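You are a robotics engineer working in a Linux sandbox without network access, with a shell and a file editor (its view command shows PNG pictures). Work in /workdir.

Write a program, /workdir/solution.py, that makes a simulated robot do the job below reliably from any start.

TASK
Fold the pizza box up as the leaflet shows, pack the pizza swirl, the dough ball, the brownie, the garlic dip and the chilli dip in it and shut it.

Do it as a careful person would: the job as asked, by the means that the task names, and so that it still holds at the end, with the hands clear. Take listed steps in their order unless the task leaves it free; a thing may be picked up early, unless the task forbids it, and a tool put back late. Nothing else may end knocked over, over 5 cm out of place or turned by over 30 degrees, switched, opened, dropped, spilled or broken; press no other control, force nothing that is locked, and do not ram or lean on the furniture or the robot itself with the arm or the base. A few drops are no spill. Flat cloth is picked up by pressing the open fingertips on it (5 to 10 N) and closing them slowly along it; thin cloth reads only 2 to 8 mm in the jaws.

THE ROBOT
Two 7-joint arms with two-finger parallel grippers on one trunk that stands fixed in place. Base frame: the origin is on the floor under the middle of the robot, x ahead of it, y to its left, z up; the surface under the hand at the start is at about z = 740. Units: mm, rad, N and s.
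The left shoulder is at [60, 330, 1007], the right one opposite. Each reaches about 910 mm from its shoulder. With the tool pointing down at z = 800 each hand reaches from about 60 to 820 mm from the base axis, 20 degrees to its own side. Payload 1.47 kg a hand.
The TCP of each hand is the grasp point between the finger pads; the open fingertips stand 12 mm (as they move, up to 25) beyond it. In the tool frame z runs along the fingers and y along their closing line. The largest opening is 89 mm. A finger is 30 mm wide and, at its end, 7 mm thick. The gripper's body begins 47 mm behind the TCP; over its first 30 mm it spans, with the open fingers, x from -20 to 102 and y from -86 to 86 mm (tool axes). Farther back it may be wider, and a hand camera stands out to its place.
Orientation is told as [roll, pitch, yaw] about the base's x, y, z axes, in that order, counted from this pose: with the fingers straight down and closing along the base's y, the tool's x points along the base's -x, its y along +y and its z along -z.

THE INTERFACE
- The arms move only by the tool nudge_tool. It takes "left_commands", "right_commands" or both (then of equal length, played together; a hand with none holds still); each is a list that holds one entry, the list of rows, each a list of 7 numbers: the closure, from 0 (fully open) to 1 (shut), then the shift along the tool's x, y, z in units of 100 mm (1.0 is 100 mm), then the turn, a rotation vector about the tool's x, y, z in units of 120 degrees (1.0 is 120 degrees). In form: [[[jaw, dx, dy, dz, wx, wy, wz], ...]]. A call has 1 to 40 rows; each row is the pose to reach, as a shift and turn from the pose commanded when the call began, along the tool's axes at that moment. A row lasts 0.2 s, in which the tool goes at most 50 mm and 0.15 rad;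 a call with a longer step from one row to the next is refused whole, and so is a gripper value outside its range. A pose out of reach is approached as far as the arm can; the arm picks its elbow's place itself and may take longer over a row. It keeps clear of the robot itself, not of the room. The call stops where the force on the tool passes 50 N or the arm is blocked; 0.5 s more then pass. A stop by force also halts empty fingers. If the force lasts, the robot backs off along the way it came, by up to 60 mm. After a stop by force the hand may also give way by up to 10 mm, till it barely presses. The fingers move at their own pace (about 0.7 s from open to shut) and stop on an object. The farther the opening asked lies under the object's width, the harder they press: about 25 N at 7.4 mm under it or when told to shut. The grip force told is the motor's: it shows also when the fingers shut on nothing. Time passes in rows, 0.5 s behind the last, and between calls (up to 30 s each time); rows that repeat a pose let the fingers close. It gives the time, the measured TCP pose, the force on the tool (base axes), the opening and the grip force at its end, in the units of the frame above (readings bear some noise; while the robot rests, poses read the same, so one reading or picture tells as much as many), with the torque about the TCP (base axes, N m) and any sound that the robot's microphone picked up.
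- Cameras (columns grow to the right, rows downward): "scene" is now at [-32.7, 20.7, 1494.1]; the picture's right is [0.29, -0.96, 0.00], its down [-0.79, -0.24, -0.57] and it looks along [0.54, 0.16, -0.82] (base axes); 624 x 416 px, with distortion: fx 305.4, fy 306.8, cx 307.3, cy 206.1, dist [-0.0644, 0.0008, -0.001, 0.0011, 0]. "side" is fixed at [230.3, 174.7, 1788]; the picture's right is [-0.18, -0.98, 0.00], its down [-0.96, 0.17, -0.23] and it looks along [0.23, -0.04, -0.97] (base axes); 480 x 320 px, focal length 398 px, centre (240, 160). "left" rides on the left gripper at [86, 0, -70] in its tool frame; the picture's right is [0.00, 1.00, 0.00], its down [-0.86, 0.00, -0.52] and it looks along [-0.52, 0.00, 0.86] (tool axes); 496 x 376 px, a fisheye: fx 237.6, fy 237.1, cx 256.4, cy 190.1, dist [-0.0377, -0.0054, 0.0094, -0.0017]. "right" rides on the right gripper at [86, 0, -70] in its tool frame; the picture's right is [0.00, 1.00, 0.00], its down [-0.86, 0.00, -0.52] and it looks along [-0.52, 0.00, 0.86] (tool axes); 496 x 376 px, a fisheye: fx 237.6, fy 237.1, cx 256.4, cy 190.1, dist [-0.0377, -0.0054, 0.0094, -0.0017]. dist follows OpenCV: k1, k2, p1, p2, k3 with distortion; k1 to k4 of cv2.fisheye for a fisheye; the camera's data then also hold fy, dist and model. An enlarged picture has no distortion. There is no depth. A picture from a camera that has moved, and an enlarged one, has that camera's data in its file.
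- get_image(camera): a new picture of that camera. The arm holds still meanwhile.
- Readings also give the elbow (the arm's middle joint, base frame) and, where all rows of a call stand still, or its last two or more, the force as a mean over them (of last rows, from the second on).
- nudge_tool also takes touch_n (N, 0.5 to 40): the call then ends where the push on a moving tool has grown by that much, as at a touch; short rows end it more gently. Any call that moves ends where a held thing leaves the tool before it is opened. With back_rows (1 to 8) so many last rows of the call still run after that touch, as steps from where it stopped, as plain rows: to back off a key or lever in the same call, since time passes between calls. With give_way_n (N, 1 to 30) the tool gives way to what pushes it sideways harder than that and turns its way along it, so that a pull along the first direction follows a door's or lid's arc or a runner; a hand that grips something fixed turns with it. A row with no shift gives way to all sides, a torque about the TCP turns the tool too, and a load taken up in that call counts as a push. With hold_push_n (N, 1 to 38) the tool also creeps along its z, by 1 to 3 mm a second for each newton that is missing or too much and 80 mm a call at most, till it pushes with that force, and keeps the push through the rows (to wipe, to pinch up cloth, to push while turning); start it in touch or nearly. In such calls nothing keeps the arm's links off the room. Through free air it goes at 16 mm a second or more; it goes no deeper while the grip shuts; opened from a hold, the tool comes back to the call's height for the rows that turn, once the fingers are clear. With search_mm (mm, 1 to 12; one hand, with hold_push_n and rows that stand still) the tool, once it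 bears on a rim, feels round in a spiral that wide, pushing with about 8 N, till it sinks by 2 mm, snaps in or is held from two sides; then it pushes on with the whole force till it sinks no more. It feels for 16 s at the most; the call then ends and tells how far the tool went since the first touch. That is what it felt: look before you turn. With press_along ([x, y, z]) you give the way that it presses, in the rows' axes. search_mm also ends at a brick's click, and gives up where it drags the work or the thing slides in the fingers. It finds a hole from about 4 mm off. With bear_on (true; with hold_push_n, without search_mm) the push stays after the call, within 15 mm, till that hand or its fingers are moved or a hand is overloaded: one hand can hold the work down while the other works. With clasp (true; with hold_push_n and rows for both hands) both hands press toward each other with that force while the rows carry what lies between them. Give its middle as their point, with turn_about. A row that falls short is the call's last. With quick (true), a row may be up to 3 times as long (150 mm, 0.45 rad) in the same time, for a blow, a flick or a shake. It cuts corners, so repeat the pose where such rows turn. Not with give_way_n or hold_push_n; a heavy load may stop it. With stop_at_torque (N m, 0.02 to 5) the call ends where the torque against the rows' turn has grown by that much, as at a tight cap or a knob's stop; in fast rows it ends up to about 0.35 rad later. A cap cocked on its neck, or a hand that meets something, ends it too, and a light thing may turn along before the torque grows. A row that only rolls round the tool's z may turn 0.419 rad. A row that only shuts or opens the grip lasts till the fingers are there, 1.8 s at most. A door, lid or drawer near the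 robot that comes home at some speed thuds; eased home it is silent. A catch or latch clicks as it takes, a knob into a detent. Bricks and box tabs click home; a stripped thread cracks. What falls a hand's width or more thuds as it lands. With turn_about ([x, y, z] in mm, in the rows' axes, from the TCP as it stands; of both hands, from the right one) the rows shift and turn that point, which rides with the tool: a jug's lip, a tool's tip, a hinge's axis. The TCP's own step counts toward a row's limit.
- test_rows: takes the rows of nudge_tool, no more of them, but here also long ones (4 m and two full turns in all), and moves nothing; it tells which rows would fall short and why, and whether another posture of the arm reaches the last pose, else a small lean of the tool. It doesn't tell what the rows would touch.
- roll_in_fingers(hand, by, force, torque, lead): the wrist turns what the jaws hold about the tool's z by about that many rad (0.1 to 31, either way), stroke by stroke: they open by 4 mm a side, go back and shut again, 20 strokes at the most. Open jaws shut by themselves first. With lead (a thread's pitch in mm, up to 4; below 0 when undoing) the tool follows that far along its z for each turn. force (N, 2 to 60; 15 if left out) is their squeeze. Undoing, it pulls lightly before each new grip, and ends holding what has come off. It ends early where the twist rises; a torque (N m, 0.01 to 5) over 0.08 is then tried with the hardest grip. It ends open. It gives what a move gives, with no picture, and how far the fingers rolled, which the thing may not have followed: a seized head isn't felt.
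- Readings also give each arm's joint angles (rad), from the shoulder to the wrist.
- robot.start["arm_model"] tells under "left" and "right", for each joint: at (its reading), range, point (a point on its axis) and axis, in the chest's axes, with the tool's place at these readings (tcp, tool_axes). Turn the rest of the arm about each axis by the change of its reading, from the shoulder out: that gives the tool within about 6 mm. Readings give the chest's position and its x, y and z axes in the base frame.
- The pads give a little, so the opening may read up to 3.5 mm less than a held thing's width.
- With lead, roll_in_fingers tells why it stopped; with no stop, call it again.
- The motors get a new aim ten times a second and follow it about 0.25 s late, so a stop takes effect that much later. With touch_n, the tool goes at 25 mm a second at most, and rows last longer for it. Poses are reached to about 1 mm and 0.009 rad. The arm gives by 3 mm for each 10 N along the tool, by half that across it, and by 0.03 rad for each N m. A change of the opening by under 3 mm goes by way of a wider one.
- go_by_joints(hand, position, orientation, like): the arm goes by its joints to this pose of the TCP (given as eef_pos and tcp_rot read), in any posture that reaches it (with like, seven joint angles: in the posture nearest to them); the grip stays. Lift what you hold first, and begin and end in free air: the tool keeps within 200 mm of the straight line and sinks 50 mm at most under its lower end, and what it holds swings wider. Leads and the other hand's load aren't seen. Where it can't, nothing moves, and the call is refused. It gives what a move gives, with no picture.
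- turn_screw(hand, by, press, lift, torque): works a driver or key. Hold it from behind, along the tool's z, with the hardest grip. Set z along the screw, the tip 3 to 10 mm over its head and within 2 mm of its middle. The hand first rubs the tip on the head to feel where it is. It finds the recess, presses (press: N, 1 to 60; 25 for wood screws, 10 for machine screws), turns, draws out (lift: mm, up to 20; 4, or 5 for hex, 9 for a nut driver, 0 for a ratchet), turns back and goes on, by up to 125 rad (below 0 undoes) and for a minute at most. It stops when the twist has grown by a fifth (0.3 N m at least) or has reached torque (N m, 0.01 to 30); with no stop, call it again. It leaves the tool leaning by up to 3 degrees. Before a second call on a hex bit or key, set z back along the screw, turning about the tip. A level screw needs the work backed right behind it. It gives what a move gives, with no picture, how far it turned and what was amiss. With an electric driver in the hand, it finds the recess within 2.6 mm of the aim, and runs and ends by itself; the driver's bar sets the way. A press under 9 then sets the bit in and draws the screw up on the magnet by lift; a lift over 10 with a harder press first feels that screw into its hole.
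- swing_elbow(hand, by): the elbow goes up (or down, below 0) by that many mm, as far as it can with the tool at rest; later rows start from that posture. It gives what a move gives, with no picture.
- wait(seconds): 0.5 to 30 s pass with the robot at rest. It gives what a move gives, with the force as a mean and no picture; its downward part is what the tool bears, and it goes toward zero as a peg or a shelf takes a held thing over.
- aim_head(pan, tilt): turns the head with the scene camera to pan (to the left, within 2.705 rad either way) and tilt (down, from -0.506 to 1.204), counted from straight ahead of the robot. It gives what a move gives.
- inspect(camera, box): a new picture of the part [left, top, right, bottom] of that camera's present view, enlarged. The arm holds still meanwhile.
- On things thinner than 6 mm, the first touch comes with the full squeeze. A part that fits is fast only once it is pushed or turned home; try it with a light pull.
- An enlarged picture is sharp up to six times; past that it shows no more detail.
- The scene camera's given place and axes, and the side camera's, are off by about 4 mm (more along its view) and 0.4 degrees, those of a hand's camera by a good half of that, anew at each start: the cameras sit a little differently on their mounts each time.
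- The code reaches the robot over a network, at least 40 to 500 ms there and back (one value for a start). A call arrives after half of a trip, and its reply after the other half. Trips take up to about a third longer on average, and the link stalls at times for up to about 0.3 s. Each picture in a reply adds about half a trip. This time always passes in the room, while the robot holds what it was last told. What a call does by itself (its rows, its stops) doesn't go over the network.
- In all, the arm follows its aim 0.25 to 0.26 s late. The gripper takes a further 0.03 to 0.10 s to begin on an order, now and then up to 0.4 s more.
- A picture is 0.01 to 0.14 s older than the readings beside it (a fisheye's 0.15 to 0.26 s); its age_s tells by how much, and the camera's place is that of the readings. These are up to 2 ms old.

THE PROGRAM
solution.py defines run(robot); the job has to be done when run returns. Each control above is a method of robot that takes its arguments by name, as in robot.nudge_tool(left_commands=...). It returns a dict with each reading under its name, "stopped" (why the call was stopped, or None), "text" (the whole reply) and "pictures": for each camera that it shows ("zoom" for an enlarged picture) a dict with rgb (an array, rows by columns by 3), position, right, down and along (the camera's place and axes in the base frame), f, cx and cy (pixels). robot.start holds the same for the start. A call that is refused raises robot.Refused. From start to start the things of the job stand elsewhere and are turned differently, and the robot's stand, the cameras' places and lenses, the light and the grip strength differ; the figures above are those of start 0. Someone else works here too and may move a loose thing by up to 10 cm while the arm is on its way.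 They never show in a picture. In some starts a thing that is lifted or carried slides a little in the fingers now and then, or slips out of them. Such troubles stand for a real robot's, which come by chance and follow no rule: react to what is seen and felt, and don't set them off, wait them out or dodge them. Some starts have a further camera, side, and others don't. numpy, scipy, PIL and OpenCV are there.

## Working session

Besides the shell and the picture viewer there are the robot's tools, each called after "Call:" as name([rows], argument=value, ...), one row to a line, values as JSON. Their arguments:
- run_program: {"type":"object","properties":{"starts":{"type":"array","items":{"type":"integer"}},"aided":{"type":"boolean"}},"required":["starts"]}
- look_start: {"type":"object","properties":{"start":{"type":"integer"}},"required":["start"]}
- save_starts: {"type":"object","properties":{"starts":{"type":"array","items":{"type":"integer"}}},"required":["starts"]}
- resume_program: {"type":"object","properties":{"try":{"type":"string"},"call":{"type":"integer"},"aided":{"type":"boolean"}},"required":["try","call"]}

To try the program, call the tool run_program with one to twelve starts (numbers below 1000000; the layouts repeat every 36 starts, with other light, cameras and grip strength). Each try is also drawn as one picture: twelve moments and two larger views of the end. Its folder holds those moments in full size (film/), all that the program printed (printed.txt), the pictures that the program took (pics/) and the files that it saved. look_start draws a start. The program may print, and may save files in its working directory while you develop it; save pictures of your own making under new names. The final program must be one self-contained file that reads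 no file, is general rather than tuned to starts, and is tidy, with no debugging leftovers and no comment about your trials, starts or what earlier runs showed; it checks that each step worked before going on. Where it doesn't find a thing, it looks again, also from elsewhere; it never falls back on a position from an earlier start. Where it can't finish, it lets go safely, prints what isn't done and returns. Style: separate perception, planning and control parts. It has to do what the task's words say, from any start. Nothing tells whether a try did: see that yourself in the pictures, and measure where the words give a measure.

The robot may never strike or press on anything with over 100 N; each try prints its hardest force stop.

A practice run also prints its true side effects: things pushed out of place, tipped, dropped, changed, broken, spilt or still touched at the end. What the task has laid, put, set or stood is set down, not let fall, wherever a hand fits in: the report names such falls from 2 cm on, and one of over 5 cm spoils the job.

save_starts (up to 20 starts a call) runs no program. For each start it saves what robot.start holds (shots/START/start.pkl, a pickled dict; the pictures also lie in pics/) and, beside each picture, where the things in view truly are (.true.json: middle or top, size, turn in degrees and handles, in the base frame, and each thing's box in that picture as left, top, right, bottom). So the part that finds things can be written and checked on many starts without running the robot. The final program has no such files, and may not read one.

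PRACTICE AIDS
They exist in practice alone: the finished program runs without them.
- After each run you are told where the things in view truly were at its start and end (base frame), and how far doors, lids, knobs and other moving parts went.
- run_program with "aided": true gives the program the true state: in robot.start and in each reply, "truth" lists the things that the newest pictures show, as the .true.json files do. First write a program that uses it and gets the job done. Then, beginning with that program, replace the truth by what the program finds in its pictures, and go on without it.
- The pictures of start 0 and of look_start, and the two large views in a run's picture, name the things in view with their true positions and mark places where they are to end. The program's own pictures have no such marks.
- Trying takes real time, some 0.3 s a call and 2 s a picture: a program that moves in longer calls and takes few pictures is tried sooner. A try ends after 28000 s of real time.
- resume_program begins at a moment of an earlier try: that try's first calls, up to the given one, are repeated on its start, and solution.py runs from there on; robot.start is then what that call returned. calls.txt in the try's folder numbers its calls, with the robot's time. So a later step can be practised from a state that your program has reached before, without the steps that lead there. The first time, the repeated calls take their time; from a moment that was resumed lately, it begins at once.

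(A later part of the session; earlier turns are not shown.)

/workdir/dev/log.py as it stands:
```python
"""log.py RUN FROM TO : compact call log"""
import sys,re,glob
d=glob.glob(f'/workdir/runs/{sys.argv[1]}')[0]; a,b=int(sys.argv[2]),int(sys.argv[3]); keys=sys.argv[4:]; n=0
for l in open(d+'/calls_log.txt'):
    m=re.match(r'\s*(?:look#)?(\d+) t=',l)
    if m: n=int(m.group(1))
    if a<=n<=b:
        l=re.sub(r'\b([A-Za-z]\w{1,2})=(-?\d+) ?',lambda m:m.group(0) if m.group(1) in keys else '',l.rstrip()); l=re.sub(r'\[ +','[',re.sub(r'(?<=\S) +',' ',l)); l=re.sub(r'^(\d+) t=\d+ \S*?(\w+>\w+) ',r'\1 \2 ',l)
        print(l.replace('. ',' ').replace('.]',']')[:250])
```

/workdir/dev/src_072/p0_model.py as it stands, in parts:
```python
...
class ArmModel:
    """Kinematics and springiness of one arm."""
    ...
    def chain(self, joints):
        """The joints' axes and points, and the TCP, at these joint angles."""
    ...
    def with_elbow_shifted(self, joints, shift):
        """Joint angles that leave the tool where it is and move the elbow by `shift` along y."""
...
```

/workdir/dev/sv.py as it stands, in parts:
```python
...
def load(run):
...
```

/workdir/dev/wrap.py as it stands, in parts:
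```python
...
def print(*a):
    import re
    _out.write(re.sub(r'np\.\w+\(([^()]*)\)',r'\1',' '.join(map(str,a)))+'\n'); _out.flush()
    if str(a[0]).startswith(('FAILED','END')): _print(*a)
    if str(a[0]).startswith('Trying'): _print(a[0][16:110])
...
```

```bash
cd /workdir && python dev/log.py 072_start0 157 204 f1 f2 f3; echo; python dev/log.py 072_start4 202 263 f1 f2 f3
```

```text
  look#157 t=273 [441.4 108.9 -4.5] moved [0.1 0.1 0 ] err [0.4 -0.1 -0.5] tilt 0 
== 8 fold in the near front ear
158 fold_ear>travel | L n8 [-136 93 85.2] y-180 l[8 8] w0.0 F[-0.8 -1.3 0.3] e30,419,1287 | R(still) n0 [-11.1 -30.3 6.6] y-0 l[-16 -12] w0.0 F[0.2 0.5 35.1] e177,-204,1251 
159 travel>mind_elbows | R(still) n0 [-11.1 -30.3 6.6] y-0 l[-16 -12] w0.0 F[-0.3 0.3 34.9] e177,-204,1251 
      ! left hand out of reach, approached as far as the arm can: row 1
160 travel>mind_elbows | R(still) n0 [-11.1 -30.3 6.6] y-0 l[-16 -12] w0.0 F[-0.7 -0.1 35 ] e177,-204,1251 
161 perform>fold_ear | L n3 [-137.3 93.6 14.2] y-180 l[8 8] w0.0 F[0.3 -0.1 -0.1] e81,358,1301 | R(still) n0 [-11.1 -30.3 6.6] y-0 l[-16 -12] w0.0 F[0.5 1.7 34.4] e177,-204,1251 
162 perform>fold_ear | L n40 [-59.5 70.2 13.7] y-180 l[8 8] w0.0 F[0.5 0.9 -0.7] e127,280,1292 | R(still) n0 [-11.1 -30.3 6.6] y-0 l[-16 -12] w0.0 F[0.4 0.8 35 ] e177,-204,1251 
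163 perform>fold_ear | L n1 [-59.4 70.3 13.7] y-180 l[8 8] w0.0 F[0.4 0.3 0.1] e127,280,1292 | R(still) n0 [-11.1 -30.3 6.6] y-0 l[-16 -12] w0.0 F[-0.3 -0.6 34.7] e177,-204,1251 
164 fold_ear>wait | R(still) n0 [-11.1 -30.3 6.6] y-0 l[-16 -12] w0.0 F[-0.3 -0.9 35 ] e177,-204,1251 
165 perform>fold_ear | L n16 [-73.1 145.6 83.9] y-180 l[8 8] w0.0 F[-0.4 1 0 ] e64,380,1298 | R(still) n0 [-11.1 -30.3 6.6] y-0 l[-16 -12] w0.0 F[0.3 0.6 34.7] e177,-204,1251 
  look#167 t=298 [441.3 109.1 -4.4] moved [-0.1 0.2 0 ] err [0.3 0.1 -0.4] tilt 0 
== 9 fold up the front wall
168 perform>mind_elbows | R(still) n0 [-11 -30.5 6.6] y-0 l[-16 -12] w0.0 F[-1 -0.6 34.2] e177,-204,1251 
169 perform>mind_elbows | R(still) n0 [-11 -30.5 6.6] y-0 l[-16 -12] w0.0 F[0.2 0.4 34 ] e177,-204,1251 
170 press>bear | R n5 [-11 -30.5 6.6] y-0 l[-16 -11] w0.0 F[1.5 -4 34.1] e175,-202,1250 
171 lift>travel | L n5 [0.8 194.4 92.2] y-180 l[0 6] w39.9 F[1 0.6 0.1] e95,340,1300 | R(still) n0 [-11 -30.5 6.6] y-0 l[-16 -11] w0.0 F[0.8 -5.4 34.2] e175,-202,1250 
172 travel>mind_elbows | R(still) n0 [-11 -30.4 6.6] y-0 l[-16 -11] w0.0 F[1.7 -4.8 34.7] e175,-202,1250 
  look#174 t=306 [441.5 109.1 -4.5] moved [0.2 -0 -0 ] err [0.5 0.1 -0.5] tilt 0 
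175 lift_edge>travel | L n5 [-0.4 194.9 11.5] y-180 l[-0 6] w39.9 F[-0.2 -0.3 0.2] e155,294,1284 | R(still) n0 [-11.2 -30.4 6.6] y-0 l[-16 -11] w0.0 F[2.6 -4.3 33.8] e175,-202,1250 
176 lift>lift_edge | L n6 [-0.7 192.9 3 ] y-180 l[-0 6] w39.9 F[-1 -1.6 2.6] e163,286,1281 | R(still) n0 [-11.2 -30.4 6.6] y-0 l[-16 -11] w0.0 F[1.4 -4.7 33.8] e175,-202,1250 
177 lift_edge>push | L n12 [-0 185.7 2.8] y-180 l[-0 5] w42.5 F[1.5 12.8 2.3] e156,282,1283 | R(still) n0 [-11.2 -30.4 6.6] y-0 l[-16 -11] w0.0 F[1 -6 34.1] e175,-202,1250 
178 lift_edge>push | L n6 [-0 185.2 11.1] y-180 l[0 6] w42.2 F[-1.3 12.6 1.5] e154,288,1285 | R(still) n0 [-11.3 -30.4 6.6] y-0 l[-16 -11] w0.0 F[1.6 -4.9 34.4] e175,-202,1250 f1=1 f2=4 f3=4
179 lift_edge>push | L n6 [-0.1 181.6 22.9] y-180 l[-0 6] w42.5 F[-1.7 12.7 1.6] e144,296,1290 | R(still) n0 [-11.3 -30.5 6.6] y-0 l[-16 -11] w0.0 F[2 -6.5 33.6] e175,-202,1250 f1=1 f2=10 f3=10
180 lift_edge>push | L n6 [-0.2 175.5 33.9] y-180 l[0 6] w41.9 F[0.1 11.2 3.9] e137,302,1292 | R(still) n0 [-11.3 -30.6 6.6] y-0 l[-16 -11] w0.0 F[1.8 -5.7 35.1] e175,-202,1250 f2=18 f3=18
181 lift_edge>push | L n6 [-0.2 168.1 42.5] y-180 l[-0 6] w41.9 F[-0 10.9 5.6] e126,308,1296 | R(still) n0 [-11.3 -30.6 6.6] y-0 l[-16 -11] w0.0 F[1.1 -5.1 35.8] e175,-202,1250 f2=19 f3=29
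182 lift_edge>push | L n6 [0 160 48.8] y-180 l[-0 6] w41.7 F[1.5 9.4 9.6] e124,312,1296 | R(still) n0 [-11.3 -30.6 6.6] y-0 l[-16 -11] w0.0 F[0.7 -5.8 34.2] e175,-202,1250 f2=18 f3=41
183 lift>lift_edge | L n5 [0.4 191 34.2] y-180 l[1 7] w39.7 F[-0.3 1.2 -0.5] e139,300,1289 | R(still) n0 [-11.3 -30.6 6.6] y-0 l[-16 -11] w0.0 F[0.8 -5.1 33.6] e175,-202,1250 f2=6 f3=17
184 perform>raise_front | L n7 [0.4 178.1 14.6] y-180 l[-0 20] w40.1 F[0.9 2.5 -0.2] e166,290,1281 | R(still) n0 [-11.3 -30.6 6.6] y-0 l[-16 -11] w0.0 F[0.9 -4.6 34.1] e175,-202,1250 f2=7 f3=18
185 perform>raise_front | L n22 [-0.1 62.4 93.2] y-180 l[-0 22] w39.7 F[0.8 0.5 1.4] e106,325,1299 | R(still) n0 [-11.4 -30.5 6.6] y-0 l[-16 -11] w0.0 F[1.6 -4.7 34.8] e175,-202,1250 f1=86 f2=13 f3=28
186 perform>raise_front | L n18 [24.3 198.5 85.3] y-180 l[-0 28] w45.9 F[0.4 -0.3 0.3] e156,312,1289 | R(still) n0 [-11.4 -30.4 6.6] y-0 l[-16 -11] w0.0 F[1.9 -4.9 34.2] e175,-202,1250 f1=42 f2=7 f3=18
  look#188 t=334 [441.2 108.3 -4.6] moved [-0.3 -0.8 -0.1] err [0.2 -0.7 0.4] tilt 0 f1=42 f2=7 f3=18
== 10 lock the front wall over the ears
189 perform>mind_elbows | R(still) n0 [-11.1 -29.5 6.6] y-0 l[-16 -11] w0.0 F[2.1 -5.1 35.1] e175,-202,1250 f1=42 f2=7 f3=18
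190 press>bear | R n4 [-11.1 -29.5 6.6] y-0 l[-16 -11] w0.0 F[-1.2 -4.3 32.7] e175,-202,1247 f1=42 f2=7 f3=18
191 lock_front>travel | L n3 [47.1 200.8 86 ] y-180 l[0 28] w45.9 F[-0.8 -0.8 0.2] e188,247,1263 | R(still) n0 [-11.1 -29.4 6.6] y-0 l[-16 -11] w0.0 F[-0.8 -2.3 32.4] e180,-206,1249 f1=42 f2=7 f3=18
192 perform>lock_front | L n18 [46.8 107.3 67.4] y-180 l[0 55] w45.9 F[0.1 1.9 0.1] e239,259,1232 | R(still) n0 [-11.1 -29.4 6.6] y-0 l[-16 -11] w0.0 F[-0.4 -1.3 32.1] e180,-206,1249 f1=84 f2=9 f3=21
193 perform>lock_front | L n21 [48.4 83.8 16.2] y-180 l[-0 0] w30.0 F[1.9 0.8 4.9] e140,158,1239 | R(still) n0 [-11.1 -29.4 6.6] y-0 l[-16 -11] w0.0 F[-1.9 -1.7 32.8] e180,-206,1249 f1=90 f2=98 f3=53
194 perform>lock_front | L n12 [45.2 96.4 17.3] y-180 l[0 -0] w9.7 F[-2 -2.5 -9.9] e143,160,1237 | R(still) n0 [-11.6 -28.2 6.6] y-0 l[-16 -12] w0.0 F[-1 -0.4 31.1] e180,-206,1249 f1=90 f2=71 f3=109
195 perform>lock_front | L n2 [47.2 95.6 20.6] y-180 l[15 -0] w9.7 F[-2.6 1.6 -2.1] e185,153,1209 | R(still) n0 [-10.7 -28.2 6.6] y-0 l[-16 -12] w0.0 F[0.3 -0.7 31.7] e177,-203,1251 f1=90 f2=73 f3=108
196 release>let_go | R n6 [-9.7 -29.9 14.6] y0 l[-15 -10] w0.0 F[-0.4 -0.4 -0.7] e172,-211,1250 f1=90 f2=73 f3=107
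197 lock_front>release | R n3 [-12.6 -29.6 94.8] y-0 l[-15 -10] w0.0 F[-0.4 -0.4 -0.6] e142,-250,1279 f1=90 f2=73 f3=107
198 lock_front>travel | R n16 [-30 25.4 93.2] y-42 l[-13 -14] w0.0 F[-0.7 -0.9 0.2] e112,-192,1266 f1=90 f2=73 f3=107
      ! right hand out of reach, approached as far as the arm can: row 8 (row 8: the arm would meet the other arm; short by 4.0 mm and 0.052 rad)
199 back_out>mind_elbows f1=90 f2=74 f3=106
      ! left hand out of reach, approached as far as the arm can: row 1
200 back_out>back_out | L n12 [55.1 94.5 111.4] y-180 l[15 -0] w22.2 F[0.1 -0.4 -0.4] e182,247,1268 f1=90 f2=74 f3=105
201 back_out>back_out | R n6 [-36.2 19.4 121.7] y-42 l[-13 -14] w0.0 F[0.1 -0.2 0.9] e105,-212,1277 f1=90 f2=74 f3=105
  look#204 t=365 [440.9 108.5 -4.7] moved [-0.4 0.2 -0.1] err [0.9 -1.5 0.3] tilt 0 f1=90 f2=74 f3=105

  look#202 t=337 [420.5 103.9 -10.8] moved [-0.2 0.2 -0 ] err [-0.5 -0.1 0.2] tilt 0 
== 9 fold up the front wall
203 perform>mind_elbows | R(still) n0 [-10.9 -29 6.6] y-1 l[-16 -12] w0.0 F[0.5 0.2 33.9] e168,-205,1256 
204 press>bear | R n4 [-11 -29.1 6.6] y-1 l[-16 -11] w0.0 F[2.1 -3.2 32.5] e168,-205,1256 
205 press>bear | R n4 [-11 -28.9 6.5] y-1 l[-15 -11] w0.0 F[-1.2 -6.6 35.5] e173,-207,1254 
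206 lift>travel | L n5 [-0.1 196.7 93.3] y-180 l[-0 6] w39.5 F[-0.2 -0.1 0.9] e95,314,1300 | R(still) n0 [-10.9 -29 6.5] y-1 l[-15 -11] w0.0 F[-1.5 -7.3 34.9] e173,-207,1254 
207 travel>mind_elbows | R(still) n0 [-11 -28.9 6.5] y-1 l[-15 -11] w0.0 F[-0.6 -8.5 35.9] e173,-207,1254 
  look#209 t=346 [420.8 104 -10.9] moved [0.2 0.1 -0 ] err [-0.2 -0 0.1] tilt 0 
210 lift_edge>travel | L n5 [2.1 193.7 13.7] y-180 l[-0 6] w39.5 F[0.9 -0.3 0.7] e159,405,1275 | R(still) n0 [-11.1 -28.9 6.5] y-1 l[-15 -11] w0.0 F[-0.6 -7.9 35.5] e173,-207,1254 
211 lift>lift_edge | L n7 [-1.2 194.7 2.4] y-180 l[0 6] w40.3 F[-1.8 1.1 6.7] e167,409,1273 | R(still) n0 [-11.1 -28.9 6.5] y-1 l[-15 -11] w0.0 F[-1.2 -7.2 34.2] e173,-207,1254 
212 lift_edge>bear | L n4 [-1.2 195 2.3] y-180 l[0 6] w40.3 F[-1.3 0.7 5 ] e167,409,1273 | R(still) n0 [-11.1 -28.8 6.5] y-1 l[-15 -11] w0.0 F[-0 -7.7 34.9] e173,-207,1254 
213 lift_edge>bear | L n4 [-1.3 195.1 2.4] y-180 l[0 6] w40.3 F[1.5 -0.1 4.5] e167,409,1273 | R(still) n0 [-11.1 -28.8 6.5] y-1 l[-15 -11] w0.0 F[0 -8 35.2] e173,-207,1254 
214 lift_edge>push | L n12 [-2 185.6 2.5] y-180 l[-0 5] w42.4 F[0.7 13.4 5.2] e164,399,1272 | R(still) n0 [-11.1 -28.8 6.5] y-1 l[-15 -11] w0.0 F[-1 -7.6 34.9] e173,-207,1254 
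215 lift_edge>push | L n6 [-1.9 185.1 11 ] y-180 l[0 6] w42.2 F[0.1 12.1 1.3] e160,404,1279 | R(still) n0 [-11.1 -28.8 6.5] y-1 l[-15 -11] w0.0 F[-0.7 -7.9 35.9] e173,-207,1254 f1=1 f2=4 f3=4
216 lift_edge>push | L n6 [-1.8 182.1 22.6] y-180 l[0 6] w42.2 F[-0.6 13 2.3] e149,396,1284 | R(still) n0 [-11.1 -28.8 6.5] y-1 l[-15 -11] w0.0 F[-0.7 -8 34.5] e173,-207,1254 f1=1 f2=10 f3=10
217 lift_edge>push | L n6 [-2 175.9 34 ] y-180 l[0 6] w42.2 F[-0 12.2 4.1] e140,383,1286 | R(still) n0 [-11.1 -28.9 6.5] y-1 l[-15 -11] w0.0 F[-0.1 -7.1 35.2] e173,-207,1254 f2=17 f3=18
218 lift_edge>push | L n6 [-1.7 168.5 42.2] y-180 l[0 6] w42.2 F[-2.3 11.6 7.6] e135,373,1288 | R(still) n0 [-11.1 -28.9 6.5] y-1 l[-15 -11] w0.0 F[-1 -7.2 35.1] e173,-207,1254 f2=18 f3=30
219 lift_edge>push | L n6 [-1.9 159.4 49.2] y-180 l[-0 6] w41.6 F[0.1 9 9.6] e124,361,1294 | R(still) n0 [-11.1 -28.9 6.5] y-1 l[-15 -11] w0.0 F[-1.2 -7.6 34.9] e173,-207,1254 f2=17 f3=44
220 lift>lift_edge | L n5 [-3.8 190.8 33 ] y-180 l[0 7] w39.5 F[-0.2 0.5 -0.1] e140,392,1286 | R(still) n0 [-11.1 -28.9 6.5] y-1 l[-15 -11] w0.0 F[-0.9 -7.6 35.3] e173,-207,1254 f2=5 f3=19
221 perform>raise_front | L n7 [-0.6 195.1 20 ] y-180 l[0 16] w39.5 F[1.9 0.7 0.3] e151,436,1269 | R(still) n0 [-11.6 -29.3 7.3] y-1 l[-15 -11] w0.0 F[-0.1 -0.2 2.7] e173,-207,1255 f2=5 f3=19
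      ! the left forearm leant on something, up to 25 N
      ! stopped in row 5 (left hand): the arm was blocked (forearm on something outside); the commanded pose is now the measured one
222 back_out>mind_elbows | R(still) n0 [-10.9 -28.4 7.2] y-1 l[-15 -11] w0.0 F[-0.9 -0.9 5.3] e173,-207,1255 f2=5 f3=19
      ! left hand out of reach, approached as far as the arm can: row 1
      ! the left forearm leant on something, up to 13 N
223 back_out>back_out | L n12 [-1.7 205.7 109.4] y-180 l[0 16] w51.7 F[-0.5 -0.3 0.9] e103,324,1302 | R(still) n0 [-10.7 -28.2 7.2] y-1 l[-15 -11] w0.0 F[-0.1 -0 3.5] e173,-207,1255 f2=5 f3=19
224 release>let_go | R n3 [-9.6 -26.1 16.7] y-1 l[-15 -11] w0.0 F[0.4 0.2 -0.3] e167,-214,1259 f2=5 f3=19
225 back_out>release | R n2 [-12.4 -28 97 ] y-1 l[-15 -11] w0.0 F[0.2 0 0.3] e135,-260,1285 f2=5 f3=19
  look#228 t=375 [421.3 104.4 -10.9] moved [0.5 0.4 -0 ] err [0.3 -0.6 0.1] tilt 0 f2=5 f3=19
229 perform>mind_elbows f2=5 f3=19
230 perform>mind_elbows f2=5 f3=19
231 hold>travel | L n10 [135.7 -41.9 94.9] y-180 l[0 0] w0.0 F[0.1 0.4 0.1] e150,139,1217 f2=5 f3=19
232 hover>travel | R n3 [-9.1 -29.2 89.8] y0 l[-15 -10] w0.0 F[0.1 0.5 0.2] e139,-253,1283 f2=5 f3=19
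  look#235 t=383 [421.1 104.4 -11 ] moved [-0.2 -0 -0.1] err [0.1 -0.6 0 ] tilt 0 f2=5 f3=19
236 lift>hold | R n3 [-8.8 -28.1 29 ] y0 l[-15 -10] w0.0 F[0.5 0.1 0.1] e170,-226,1260 f2=5 f3=19
237 hold_down>touch_down | R n1 [-9.6 -30.5 10 ] y0 l[-15 -10] w0.0 F[-0.6 -0.1 -0.1] e174,-212,1255 f2=5 f3=19
238 hold_down>touch_down | R n8 [-9.5 -30.2 7.5] y0 l[-15 -10] w0.0 F[0 -0.2 0.5] e178,-215,1255 f2=5 f3=19
      ! stopped in row 3 (right hand): the force on the tool changed by as much as was asked; the commanded pose now lies on the row's line, as far along as the tool got
239 press>bear | R n6 [-9.5 -30.1 6.6] y-0 l[-15 -11] w0.0 F[0.3 -1.7 18.5] e178,-213,1257 f2=5 f3=19
240 press>bear | R n5 [-9.4 -30.1 6.3] y-0 l[-15 -11] w0.0 F[-0.3 -4.7 33.8] e178,-213,1257 f2=5 f3=19
  look#242 t=390 [421.2 104.8 -11 ] moved [0.1 0.5 -0 ] err [-0.8 -0.2 0 ] tilt 0 f2=5 f3=19
243 lift>travel | L n11 [-2.7 199.5 34.5] y-180 l[0 20] w39.5 F[0.9 0.3 -0.1] e168,246,1272 | R(still) n0 [-9.4 -30.6 6.3] y-0 l[-15 -11] w0.0 F[-1.2 -4.7 33 ] e178,-213,1257 f2=5 f3=19
244 perform>raise_front | L n6 [1.6 178.6 12.5] y-180 l[-0 20] w39.5 F[-1 1.7 0.7] e176,232,1260 | R(still) n0 [-9.4 -30.5 6.3] y-0 l[-15 -11] w0.0 F[-0.6 -6.2 34 ] e178,-213,1257 f2=6 f3=19
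245 perform>raise_front | L n22 [3.5 61.9 92.2] y-180 l[-0 22] w39.5 F[-2 1.4 1.6] e107,330,1300 | R(still) n0 [-9.4 -30.5 6.3] y-0 l[-15 -11] w0.0 F[0.4 -5.7 33.8] e178,-213,1257 f1=89 f2=11 f3=28
246 perform>raise_front | L n18 [24.8 199.5 82.8] y-180 l[-0 28] w45.6 F[0.3 -0.1 1.1] e174,263,1271 | R(still) n0 [-9.3 -30.4 6.3] y-0 l[-15 -11] w0.0 F[-1.2 -4.8 33.7] e178,-213,1257 f1=43 f2=6 f3=20
  look#248 t=405 [421.6 105 -11 ] moved [0.4 0.2 -0 ] err [-0.4 0 0 ] tilt 0 f1=43 f2=6 f3=20
== 10 lock the front wall over the ears
249 lock_front>travel | L n3 [49.5 200.1 86.5] y-180 l[-0 28] w45.6 F[-0.7 0.9 0.1] e192,253,1261 | R(still) n0 [-9.7 -30.5 6.3] y-0 l[-15 -11] w0.0 F[0.2 -4.6 33.7] e178,-213,1257 f1=43 f2=6 f3=20
250 perform>lock_front | L n18 [48.9 107.5 67.1] y-180 l[0 55] w45.6 F[1.2 1.2 0.9] e244,262,1230 | R(still) n0 [-9.7 -30.4 6.3] y-0 l[-15 -11] w0.0 F[0.1 -4.7 33 ] e178,-213,1257 f1=84 f2=8 f3=22
251 perform>lock_front | L n21 [50.2 83 17.1] y-180 l[-0 1] w30.3 F[1.4 2.2 5.2] e138,179,1250 | R(still) n0 [-9.7 -30.4 6.3] y-0 l[-15 -11] w0.0 F[-0.2 -4.5 32.3] e178,-213,1257 f1=90 f2=66 f3=85
252 perform>lock_front | L n12 [47.6 95.1 19.8] y-180 l[0 0] w9.2 F[-1.7 -0.1 -9 ] e141,187,1253 | R(still) n0 [-10.2 -29.4 6.4] y-0 l[-15 -11] w0.0 F[-0.5 -3.3 32.1] e172,-214,1256 f1=90 f2=64 f3=115
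253 perform>lock_front | L n2 [49.1 95 22.7] y-180 l[15 0] w9.2 F[-3.8 1.4 -1.3] e181,160,1219 | R(still) n0 [-9.7 -29.1 6.5] y-0 l[-15 -12] w0.0 F[-0 -3.1 32.1] e172,-214,1256 f1=90 f2=62 f3=118
254 release>let_go | R n6 [-8.8 -28 14.5] y0 l[-15 -10] w0.0 F[0.2 0.5 -0.4] e174,-217,1260 f1=90 f2=62 f3=118
255 lock_front>release | R n3 [-9.3 -28.6 97.1] y0 l[-15 -10] w0.0 F[0.3 -0 0.6] e140,-254,1284 f1=90 f2=62 f3=118
256 lock_front>travel | R n16 [-29.7 32.6 92.9] y-47 l[-13 -14] w0.0 F[-0.3 0.4 -0.2] e151,-224,1267 f1=90 f2=62 f3=118
      ! right hand out of reach, approached as far as the arm can: row 9 (row 9: the arm would meet the other arm; short by 6.0 mm and 0.087 rad)
257 back_out>mind_elbows f1=90 f2=62 f3=118
      ! left hand out of reach, approached as far as the arm can: row 1
258 back_out>back_out | L n11 [55.5 93.1 111 ] y-180 l[15 0] w21.7 F[0.1 -1.1 0 ] e170,246,1269 f1=89 f2=53 f3=106
259 back_out>back_out | R n5 [-37.3 24.9 120.4] y-47 l[-12 -14] w0.0 F[-0.4 -0.2 1.4] e136,-238,1281 f1=89 f2=53 f3=106
  look#263 t=432 FAILED moved [0 0 0] err [-15.4 -10 4 ] tilt 19 f1=89 f2=53 f3=106
```

```bash
cd /workdir && for r in runs/067_start* runs/072_start*; do echo -n "$r "; grep -h "lock_front>travel" $r/calls_log.txt | grep "| R" | head -3 | tail -1 | sed 's/.*| R/R/' | cut -c1-140; grep -h "lock_front |" $r/calls_log.txt | head -4 | tail -1 | sed 's/.*| L/    L/' | cut -c1-200 | sed 's/Fs=.*//'; grep "== 1[01] " -A1 $r/out.txt | grep look | head -1 | cut -c1-50; done
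```

```text
runs/067_start12 R n16 [-52.4  89.9  69.2] y-90 l[-10. -18.] w0.0 F[-0.8  0.3 -0.3] e192,-127,1184 Fs=88 Ns=88 Ffe=90 Nfe=90 Fbe=89 Nbe=92 f1=90 f2=60 f3=119
    L n2 [49.5 94.7 26. ] y-180 l[15. -0.] w9.0 F[-0.8  2.8  7.4] e243,320,1238 | R(still) n0 [-11.3 -29.9   6.4] y0 l[-15. -12.] w0.0 F[-0.3 -3.4 34.2] e215,-179,1212 
  look#241 t=440 [471.  189.3 -11. ] moved [ 0.1  
runs/067_start13 R n16 [-51.   92.   70.6] y-90 l[-10. -18.] w0.2 F[0.1 0.4 0.7] e142,-170,1248 Fs=90 Ns=90 Ffe=90 Nfe=90 Fbe=89 Nbe=92 f1=90 f2=77 f3=103
    L n2 [49.1 94.7 19.7] y-180 l[15. -0.] w9.4 F[-3.2  3.6 -5.2] e201,333,1267 | R(still) n0 [ -8.6 -29.4   7. ] y-0 l[-17. -13.] w0.2 F[-0.2 -3.1 34.1] e164,-200,1253 
runs/067_start15 R n16 [-54.   89.7  69.2] y-90 l[-10. -18.] w0.0 F[0.4 0.1 0.6] e177,-126,1189 Fs=89 Ns=89 Ffe=90 Nfe=90 Fbe=92 Nbe=90 f1=90 f2=70 f3=110
    L n2 [45.8 94.4 17.9] y-180 l[15. -0.] w9.6 F[-0.1  4.4 -5.2] e183,340,1276 | R(still) n0 [-11.8 -29.    6.6] y-0 l[-16. -12.] w0.0 F[-2.1 -1.9 34.1] e217,-167,1201 
  look#240 t=482 [423.6 266.   -7.7] moved [-0.   
runs/067_start18 R n16 [-49.6  89.9  70.2] y-90 l[-10. -18.] w0.0 F[-0.4 -0.1 -0.2] e165,-134,1207 Fs=89 Ns=89 Ffe=90 Nfe=90 Fbe=92 Nbe=91 f1=90 f2=70 f3=110
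    L n2 [47.3 94.8 20.7] y-180 l[15. -0.] w9.6 F[-4.1  0.8 -1.7] e242,306,1243 | R(still) n0 [ -9.5 -29.8   6.5] y-1 l[-16. -12.] w0.0 F[ 1.  -2.8 32.5] e194,-175,1223 
  look#240 t=436 [471.3 163.4  -6.2] moved [-0.   
runs/067_start2 R n16 [-51.9  90.2  69. ] y-90 l[-10. -18.] w0.0 F[0.3 0.5 0.2] e170,-171,1234 Fs=89 Ns=89 Ffe=90 Nfe=90 Fbe=90 Nbe=94 f1=90 f2=70 f3=110
    L n2 [45.4 95.1 19.4] y-180 l[15. -0.] w9.8 F[-1.8  6.1 -2.7] e245,321,1241 | R(still) n0 [-10.5 -28.7   6.8] y-0 l[-17. -13.] w0.0 F[-0.9 -1.9 33.2] e201,-204,1238 
  look#225 t=409 [534.9 164.1  -8.1] moved [ 0.3  
runs/067_start21 R n16 [-52.1  90.3  69.3] y-90 l[-10. -18.] w0.2 F[-1.2  0.3 -0.3] e143,-116,1197 Fs=90 Ns=90 Ffe=90 Nfe=90 Fbe=90 Nbe=94 f1=90 f2=72 f3=108
    L n2 [48.3 95.1 19.6] y-180 l[15. -0.] w9.6 F[-0.2  3.5 -8.3] e181,335,1278 | R(still) n0 [ -9.7 -27.5   6.2] y-0 l[-15. -14.] w0.2 F[-0.7 -2.8 33.6] e169,-161,1229 
runs/067_start25 R(still) n0 [-10.1 -31.    6.6] y-0 l[-16. -11.] w0.0 F[ 1.9 -5.6 34.4] e217,-220,1232 Fs=86 Ns=86 Ffe=91 Nfe=88 Fbe=88 Nbe=89 f1=42 f2=8 f3
    L n18 [ 48.  147.7  64.8] y-181 l[-0. 50.] w46.1 F[ 0.2 -0.   0.8] e228,419,1235 | R(still) n0 [ -9.1 -28.7   7.7] y-0 l[-17. -11.] w0.0 F[-0.1  0.6  3. ] e221,-221,1232 
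runs/067_start26 R n16 [-53.9  91.   67.3] y-90 l[-10. -18.] w0.0 F[-0.2 -0.3  0. ] e151,-147,1222 Fs=88 Ns=88 Ffe=90 Nfe=90 Fbe=92 Nbe=93 f1=90 f2=60 f3=120
    L n2 [46.7 94.3 16.8] y-180 l[15.  0.] w9.2 F[-1.6  1.2 -7.9] e205,306,1266 | R(still) n0 [ -9.8 -28.9   7.5] y-0 l[-16. -12.] w0.0 F[ 0.7 -3.2 35.8] e174,-183,1240 
  look#253 t=456 [419.2 164.1  -5.1] moved [-0.3  
runs/067_start28 R n16 [-51.7  90.4  69.5] y-90 l[-10. -18.] w0.1 F[ 0.9 -0.4  0.1] e139,-118,1204 Fs=88 Ns=88 Ffe=90 Nfe=90 Fbe=87 Nbe=91 f1=90 f2=60 f3=120
    L n15 [45.2 97.2 15.6] y-180 l[ 0. -0.] w10.1 F[  1.9   2.7 -10.7] e168,320,1285 | R(still) n0 [ -8.7 -27.    6.5] y-0 l[-16. -12.] w0.1 F[ 0.3  0.9 31.6] e158,-159,1226 
  look#231 t=411 [416.8 186.7 -12. ] moved [ 0.6  
runs/067_start34 R n16 [-49.2  90.4  70.9] y-90 l[-10. -18.] w0.0 F[-0.   1.1  0.1] e116,-229,1284 Fs=90 Ns=90 Ffe=90 Nfe=90 Fbe=92 Nbe=90 f1=90 f2=71 f3=109
    L n2 [48.3 94.7 19.6] y-180 l[15. -0.] w9.5 F[-4.5  3.3 -5.3] e201,280,1264 | R(still) n0 [ -8.5 -29.7   6.4] y-0 l[-16. -11.] w0.0 F[-0.5 -0.4 32.5] e137,-238,1277 
  look#272 t=486 [454.4 271.3   0.2] moved [-0.4  
runs/067_start5 R n16 [-52.1  89.3  69.2] y-90 l[-10. -18.] w0.0 F[0.4 0.7 1.2] e125,-168,1249 Fs=88 Ns=88 Ffe=90 Nfe=90 Fbe=90 Nbe=90 f1=90 f2=60 f3=120
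    L n2 [46.1 96.7 19.3] y-180 l[15. -0.] w9.1 F[-2.7  5.5 -1.9] e196,264,1260 | R(still) n0 [-10.  -28.9   6.7] y-0 l[-16. -13.] w0.0 F[ 0.9 -1.5 31.7] e143,-197,1259 
runs/067_start7 R n16 [-51.7  88.3  69.4] y-90 l[-10. -18.] w0.0 F[ 0.4 -1.2  0.6] e160,-142,1215 Fs=88 Ns=88 Ffe=90 Nfe=90 Fbe=91 Nbe=93 f1=90 f2=60 f3=119
    L n2 [48.8 94.9 25.1] y-180 l[15. -0.] w9.8 F[-0.4  3.3  8. ] e217,300,1257 | R(still) n0 [-11.5 -29.4   6.5] y0 l[-15. -12.] w0.0 F[-0.  -0.5 32.9] e187,-181,1231 
  look#229 t=456 [442.5 164.2  -5.9] moved [ 0.1  
runs/072_start0 R(still) n0 [ -9.3 -29.1   6.5] y0 l[-15. -12.] w0.0 F[ 0.3 -3.1 34.7] e146,-176,1247 Fs=90 Ns=90 Ffe=90 Nfe=90 Fbe=89 Nbe=91 f1=90 f2=75 f3
    L n2 [47.2 95.6 20.6] y-180 l[15. -0.] w9.7 F[-2.6  1.6 -2.1] e185,153,1209 | R(still) n0 [-10.7 -28.2   6.6] y-0 l[-16. -12.] w0.0 F[ 0.3 -0.7 31.7] e177,-203,1251 
runs/072_start1 R n16 [-50.4  90.7  71. ] y-90 l[-10. -18.] w0.0 F[-0.1 -0.3  0.6] e169,-126,1195 Fs=88 Ns=88 Ffe=90 Nfe=90 Fbe=89 Nbe=90 f1=90 f2=64 f3=116
    L n2 [46.4 95.4 20.9] y-180 l[15. -0.] w9.1 F[-5.   2.5 -2.1] e199,333,1268 | R(still) n0 [-11.5 -28.4   6.7] y-0 l[-17. -13.] w0.0 F[ 1.7 -2.9 32. ] e198,-172,1218 
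  look#204 t=382 [416.6 215.   -3.5] moved [-0.3 -
runs/072_start13 runs/072_start19 R n16 [-49.3  90.2  70.1] y-90 l[-10. -18.] w0.0 F[-0.9 -0.2 -0.7] e183,-120,1180 Fs=90 Ns=90 Ffe=90 Nfe=90 Fbe=87 Nbe=91 f1=90 f2=73 f3=107
    L n2 [48.1 96.6 21.5] y-180 l[15. -0.] w9.7 F[-3.6  5.1 -1.5] e235,282,1245 | R(still) n0 [ -9.8 -28.8   6.7] y-1 l[-17. -14.] w0.0 F[ 0.7 -2.3 34.2] e209,-169,1205 
runs/072_start21 runs/072_start25 runs/072_start27 runs/072_start3 R n16 [-53.1  91.9  68.1] y-90 l[-10. -18.] w0.2 F[-0.  -0.3  0.9] e136,-145,1230 Fs=88 Ns=88 Ffe=90 Nfe=90 Fbe=88 Nbe=90 f1=90 f2=60 f3=120
    L n15 [46.8 95.3 21.6] y-180 l[ 0. -0.] w30.2 F[-0.5  2.3  1.2] e131,318,1295 | R(still) n0 [-10.2 -30.2   6.6] y-0 l[-16. -12.] w0.2 F[ 0.5 -2.2 34.5] e166,-176,1238 
runs/072_start32 runs/072_start34 R n16 [-51.9  89.8  69.2] y-90 l[-10. -18.] w0.0 F[ 0.3 -0.8  0.5] e167,-123,1193 Fs=90 Ns=90 Ffe=90 Nfe=90 Fbe=90 Nbe=91 f1=90 f2=70 f3=110
    L n2 [47.  95.7 23. ] y-180 l[15. -0.] w9.6 F[-4.2  4.8 -1.6] e183,356,1278 | R(still) n0 [-10.7 -29.6   6.5] y-0 l[-16. -12.] w0.0 F[ 1.4 -3.1 32.2] e200,-168,1210 
runs/072_start4 R n16 [-29.7  32.6  92.9] y-47 l[-13. -14.] w0.0 F[-0.3  0.4 -0.2] e151,-224,1267 Fs=88 Ns=88 Ffe=90 Nfe=90 Fbe=90 Nbe=88 f1=90 f2=62 f3=118
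    L n2 [49.1 95.  22.7] y-180 l[15.  0.] w9.2 F[-3.8  1.4 -1.3] e181,160,1219 | R(still) n0 [ -9.7 -29.1   6.5] y-0 l[-15. -12.] w0.0 F[-0.  -3.1 32.1] e172,-214,1256 
runs/072_start7 R n16 [-51.2  90.8  70.8] y-90 l[-10. -18.] w0.1 F[-0.4 -0.1  0.1] e157,-142,1214 Fs=88 Ns=88 Ffe=90 Nfe=90 Fbe=90 Nbe=91 f1=90 f2=61 f3=119
    L n2 [46.3 95.3 21.5] y-180 l[15. -0.] w9.4 F[-3.6  3.9  0.5] e205,218,1244 | R(still) n0 [-11.1 -29.2   6.5] y0 l[-15. -12.] w0.1 F[-1.1 -3.1 34.2] e185,-181,1232 
  look#209 t=417 [439.3 164.7  -6.2] moved [ 0.1 -
```

```bash
cd /workdir && cat > dev/y1.py <<'EOF'
import sys,pickle,zlib,numpy as np
src=''.join(open('/workdir/src/'+f).read() for f in('p0_model.py','p1_see.py','p2_plan.py'));exec(src)
np.set_printoptions(precision=2,suppress=True,linewidth=200)
run=sys.argv[1]
st=pickle.loads(zlib.decompress(open(f'/workdir/runs/{run}/state_1.bin','rb').read()))
arm=ArmModel.__new__(ArmModel); arm.__dict__.update(st['arms']['left'])
print('wall',st['room']['wall'])
for L in pickle.load(open(f'/workdir/runs/{run}/looks.pkl','rb')):
    if int(sys.argv[2])<=L['n']<=int(sys.argv[3]):
        r=L['reading']; j=r['left_joint angles']; print(L['n'],np.array(j),r['left_elbow'],r['left_eef_pos'])
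        j2=arm.with_elbow_shifted(j,-40); print('   ->',j2,arm.chain(j)[1][3],arm.chain(j2)[1][3])
EOF
python dev/y1.py 072_start4 190 250; grep -n "^20[5-9]\|^210" runs/072_start4/calls.txt | cut -c1-400; python - <<'EOF'
import pickle
s=pickle.load(open('/workdir/shots/0/start.pkl','rb'))
print(s['arm_model']['left']['range'])
EOF
```

```text
wall 552.0
192 [ 0.45  0.28 -0.32  2.04  0.26  0.99 -0.22] [182.8, 286.2, 1275.0] [524.6, 235.0, 850.3]
   -> [ 0.87  0.36 -0.77  2.03  0.43  1.04 -0.34] [ 182.7   289.1  1275.18] [ 176.76  248.89 1268.59]
202 [-0.2  -0.2   0.34  2.59  0.25  0.9  -0.24] [54.6, 308.4, 1304.4] [378.0, 261.4, 848.8]
   -> [-0.7  -0.26  0.84  2.58  0.41  0.94 -0.36] [  55.42  311.06 1304.11] [  52.6   272.48 1299.04]
209 [-1.22 -0.15  1.24  2.43  0.34  0.81 -0.42] [97.4, 287.7, 1297.9] [458.3, 299.2, 857.1]
   -> [-1.4  -0.28  1.42  2.42  0.52  0.86 -0.55] [  97.46  288.14 1299.4 ] [  98.5   248.13 1290.67]
228 [-0.81 -0.05  0.72  2.38  0.38  0.91 -0.52] [103.9, 324.7, 1302.5] [459.2, 312.1, 870.7]
   -> [-1.36 -0.11  1.27  2.37  0.46  0.94 -0.59] [ 101.89  323.41 1301.71] [ 105.3   301.92 1299.94]
235 [-1.8  -0.68  2.16  1.75  0.64  1.07 -0.05] [150.2, 139.6, 1217.8] [546.2, 37.7, 859.6]
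   -> [-1.67 -0.88  1.91  1.72  0.89  1.21 -0.19] [ 150.45  138.59 1216.32] [ 131.84   98.94 1180.44]
242 [-1.8  -0.68  2.16  1.75  0.64  1.07 -0.05] [150.1, 141.1, 1216.1] [546.1, 37.3, 859.7]
   -> [-1.67 -0.88  1.91  1.72  0.89  1.21 -0.19] [ 150.4   138.51 1216.27] [ 131.68   98.87 1180.4 ]
248 [-2.26 -0.35  2.05  2.21  0.84  1.17 -0.92] [174.2, 263.7, 1271.4] [485.5, 306.7, 843.3]
   -> [-2.12 -0.51  1.86  2.19  0.97  1.29 -1.  ] [ 175.05  264.08 1273.58] [ 183.7   223.93 1256.18]
205:205 342.5 s nudge_tool
206:206 344.2 s nudge_tool
207:207 345.5 s go_by_joints
208:208 345.6 s inspect
209:209 345.8 s get_image
210:210 347.9 s nudge_tool
[[-3.05433, 3.05433], [-2.02458, 2.05949], [-3.05433, 3.05433], [-0.05236, 3.15905], [-3.05433, 3.05433], [-1.65806, 3.10669], [-3.05433, 3.05433]]
```

```bash
cd /workdir && grep -c "mind_elbows" runs/072_start*/calls_log.txt; grep -h "leant" runs/072_start*/out.txt; for s in 25 34; do echo == $s; cat runs/072_start$s/out.txt | cut -c1-200 | tail -32; done
```

```text
runs/072_start0/calls_log.txt:24
runs/072_start1/calls_log.txt:1
runs/072_start13/calls_log.txt:0
runs/072_start19/calls_log.txt:2
runs/072_start21/calls_log.txt:0
runs/072_start25/calls_log.txt:5
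runs/072_start27/calls_log.txt:0
runs/072_start3/calls_log.txt:1
runs/072_start32/calls_log.txt:0
runs/072_start34/calls_log.txt:3
runs/072_start4/calls_log.txt:21
runs/072_start7/calls_log.txt:20
   !! 221 perform>perform>raise_front the left forearm leant on something, up to 25 N
   !! 222 m>perform>back_out>mind_elbows the left forearm leant on something, up to 13 N
== 25
  look#22 t=29 [651.5  48.  -34.4] moved [-0.2 -0.2 -0. ] err [-0.5 -0.  -0.4] tilt 0 
  look#35 t=48 [545.1  92.3 -10.7] moved [ 35.1   2.3 -14.7] err [-0.9  0.3  0.3] tilt 0 
  look#40 t=53 [545.1  92.  -10.7] moved [ 0.  -0.2  0. ] err [-0.9  0.   0.3] tilt 0 
  look#51 t=67 [521.4  87.6  -2.2] moved [11.4 -2.4 -6.2] err [-0.6 -0.4 -0.2] tilt 0 
  look#55 t=70 [521.5  87.8  -2.2] moved [ 0.1  0.1 -0. ] err [-0.5 -0.2 -0.2] tilt 0 
  look#67 t=83 [512.8  91.3   2.2] moved [ 2.8  1.3 -1.8] err [-1.2 -0.7  0.2] tilt 0 f2=1
== 3 fold up the far side (call 68, t=85, real 215)
   !! 70 rm>fold>lift>hold>hover>travel right hand out of reach, approached as far as the arm can: row 17 (row 17: the arm would meet the other arm; short by 4.0 mm and 0.087 rad)
Trying again to fold up the far side: right hand out of reach, approached as far as the arm can: row 17 (row 17: the arm would meet the other arm; short by 4.0 mm and 0.087 rad)
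   !! 71 form>perform>back_out>back_out right hand out of reach, approached as far as the arm can: row 2 (row 2: the arm would meet the other arm; short by 10.0 mm and 0.0 rad)
  look#74 t=94 [513.6  90.9   2. ] moved [ 0.8 -0.4 -0.2] err [-0.4 -1.1  0. ] tilt 0 f2=1
   place -35 [490. 140.   4.] -21
  look#78 t=99 [512.9  91.4   2.2] moved [-0.7  0.5  0.2] err [-1.1 -0.6  0.2] tilt 0 f2=1
  look#90 t=113 [491.6 137.7   3.3] moved [ 1.6 -2.3 -0.7] err [-0.4 -0.3  0.3] tilt 0 
  look#97 t=126 [492.1 137.8   3.2] moved [ 0.5  0.2 -0.1] err [ 0.1 -0.2  0.2] tilt 0 
  look#106 t=137 [481.6 139.3   4. ] moved [-10.5   1.5   0.8] err [-7.4  1.3  1. ] tilt 18 
Trying again to fold up the far side: the pad does not get to the far side's edge
  look#116 t=152 [491.7 137.9   3.2] moved [10.1 -1.5 -0.8] err [-0.3 -0.1  0.2] tilt 0 
   place -24 [490. 140.   4.] -21
  look#121 t=155 [491.7 137.8   3.2] moved [-0.  -0.1 -0. ] err [-0.3 -0.2  0.2] tilt 0 
  look#129 t=165 [482.1 138.9   3.8] moved [-9.6  1.2  0.6] err [-6.9  0.9  0.8] tilt 18 
Trying again to fold up the far side: the pad does not get to the far side's edge
  look#139 t=180 [491.2 137.8   3.2] moved [ 9.1 -1.1 -0.6] err [-0.8 -0.2  0.2] tilt 0 
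   place -24 [490. 140.   4.] -21
  look#144 t=184 [491.4 137.8   3.2] moved [ 0.2 -0.1 -0. ] err [-0.6 -0.2  0.2] tilt 0 
  look#152 t=193 [481.8 138.9   3.7] moved [-9.6  1.1  0.6] err [-7.2  0.9  0.7] tilt 18 
Trying again to fold up the far side: the pad does not get to the far side's edge
  look#162 t=208 [490.6 137.9   3.2] moved [ 8.9 -1.  -0.6] err [-0.4 -0.1  0.2] tilt 0 
   place -24 [490. 140.   4.] -21
  look#167 t=211 [490.8 137.9   3.1] moved [ 0.1  0.1 -0. ] err [-0.2 -0.1  0.1] tilt 0 
  look#176 t=222 [480.8 138.9   3.7] moved [-10.    1.    0.6] err [-7.2  0.9  0.7] tilt 18 
FAILED call 187 Trouble("the far side's edge is not on the pad") @ perform:1946 > perform:1450 > fold:1619 > lift:1611 
== 34
     grip 52.4 16.7 [ 0.3  0.2 -0.2]
  look#370 t=659 [421.2 258.3  -8.1] moved [ 0.1  0.4 -0.3] err [-0.8 -0.7 -0.1] tilt 0 Fs=90 Ns=90 Ffe=90 Nfe=90 Fbe=89 Nbe=90 f1=90 f2=87 f3=92 k1=22 k2=3 k3=50 Fw=95 Nw=96
     down [ 34.1 -34.6  14.8] [ 0.3  0.5 -0.7]
  look#379 t=670 [421.3 258.5  -8. ] moved [0.2 0.3 0.1] err [-0.7 -0.5 -0. ] tilt 0 Fs=90 Ns=90 Ffe=90 Nfe=90 Fbe=89 Nbe=90 f1=90 f2=87 f3=92 k1=22 k2=3 k3=50 Fw=95 Nw=96
     in box (array([ 35., -34.,  16.]), 0.74)
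== 17 pack the dough ball (call 380, t=670, real 1258)
   pick dough ball Sighting(point=array([459., 642., 766.]), yaw=0, score=0.870711) Grasp(yaw=-231.98316348216474, tilt=-20, width=46) 10.2
     grip 44.2 11.0 [-0.4 -0.5 -0.2]
  look#393 t=694 [421.2 258.3  -8. ] moved [-0.1 -0.3 -0. ] err [-0.8 -0.7 -0. ] tilt 0 Fs=90 Ns=90 Ffe=90 Nfe=90 Fbe=89 Nbe=90 f1=90 f2=87 f3=92 k1=22 k2=3 k3=50 Fw=95 Nw=96
     down [-32.7 -35.3  13.4] [0.3 0.3 0.1]
  look#402 t=705 [421.3 258.6  -8. ] moved [0.  0.3 0. ] err [-0.7 -0.4  0. ] tilt 0 Fs=90 Ns=90 Ffe=90 Nfe=90 Fbe=89 Nbe=90 f1=90 f2=87 f3=92 k1=22 k2=3 k3=50 Fw=95 Nw=96
     in box (array([-31., -35.,  19.]), 0.74)
== 18 pack the brownie (call 403, t=705, real 1316)
   pick brownie Sighting(point=array([360. , 650. , 761.5]), yaw=9, score=0.7403903) Grasp(yaw=-261.0, tilt=-24, width=48) 10.2
     grip 42.9 0.1 [ 0.5 -0.7  0.2]
Trying again to pack the brownie: the brownie is not between the fingers
  look#414 t=725 [420.9 258.3  -8. ] moved [-0.3 -0.3 -0. ] err [-1.1 -0.7 -0. ] tilt 0 Fs=90 Ns=90 Ffe=90 Nfe=90 Fbe=89 Nbe=90 f1=90 f2=87 f3=92 k1=22 k2=3 k3=50 Fw=95 Nw=96
   pick brownie Sighting(point=array([357. , 650. , 761.5]), yaw=9, score=0.7413683) Grasp(yaw=-261.0, tilt=-24, width=48) 10.3
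     grip 42.4 0.0 [0.2 0.3 0.1]
Trying again to pack the brownie: the brownie is not between the fingers
  look#425 t=740 [420.9 258.3  -8. ] moved [ 0. -0. -0.] err [-1.1 -0.7 -0. ] tilt 0 Fs=90 Ns=90 Ffe=90 Nfe=90 Fbe=89 Nbe=90 f1=90 f2=87 f3=92 k1=22 k2=3 k3=50 Fw=95 Nw=96
   pick brownie Sighting(point=array([358. , 650. , 761.5]), yaw=9, score=0.74441963) Grasp(yaw=-261.0, tilt=-24, width=48) 10.2
     grip 42.1 0.1 [0.3 0.1 0.3]
Trying again to pack the brownie: the brownie is not between the fingers
  look#436 t=756 [420.9 258.3  -8. ] moved [ 0. -0.  0.] err [-1.1 -0.7 -0. ] tilt 0 Fs=90 Ns=90 Ffe=90 Nfe=90 Fbe=89 Nbe=90 f1=90 f2=87 f3=92 k1=22 k2=3 k3=50 Fw=95 Nw=96
   pick brownie Sighting(point=array([357. , 649. , 761.5]), yaw=9, score=0.74413145) Grasp(yaw=-261.0, tilt=-24, width=48) 10.1
     grip 41.9 0.1 [-0.7  0.3 -0.5]
Trying again to pack the brownie: the brownie is not between the fingers
  look#447 t=772 [420.9 258.3  -8. ] moved [-0.  0.  0.] err [-1.1 -0.7 -0. ] tilt 0 Fs=90 Ns=90 Ffe=90 Nfe=90 Fbe=89 Nbe=90 f1=90 f2=87 f3=92 k1=22 k2=3 k3=50 Fw=95 Nw=96
   pick brownie Sighting(point=array([356. , 649. , 761.5]), yaw=9, score=0.74274164) Grasp(yaw=-261.0, tilt=-24, width=48) 10.1
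     grip 41.9 0.1 [-0.3 -0.1 -0.5]
FAILED call 454 Trouble('the brownie is not between the fingers') @ perform:1946 > perform:1450 > pack:1772 > pick:1757 Fs=90 Ns=90 Ffe=90 Nfe=90 Fbe=89 Nbe=90 f1=90 f2=87 f3=92 k1=22 k2=3 k3=50 Fw=95
```

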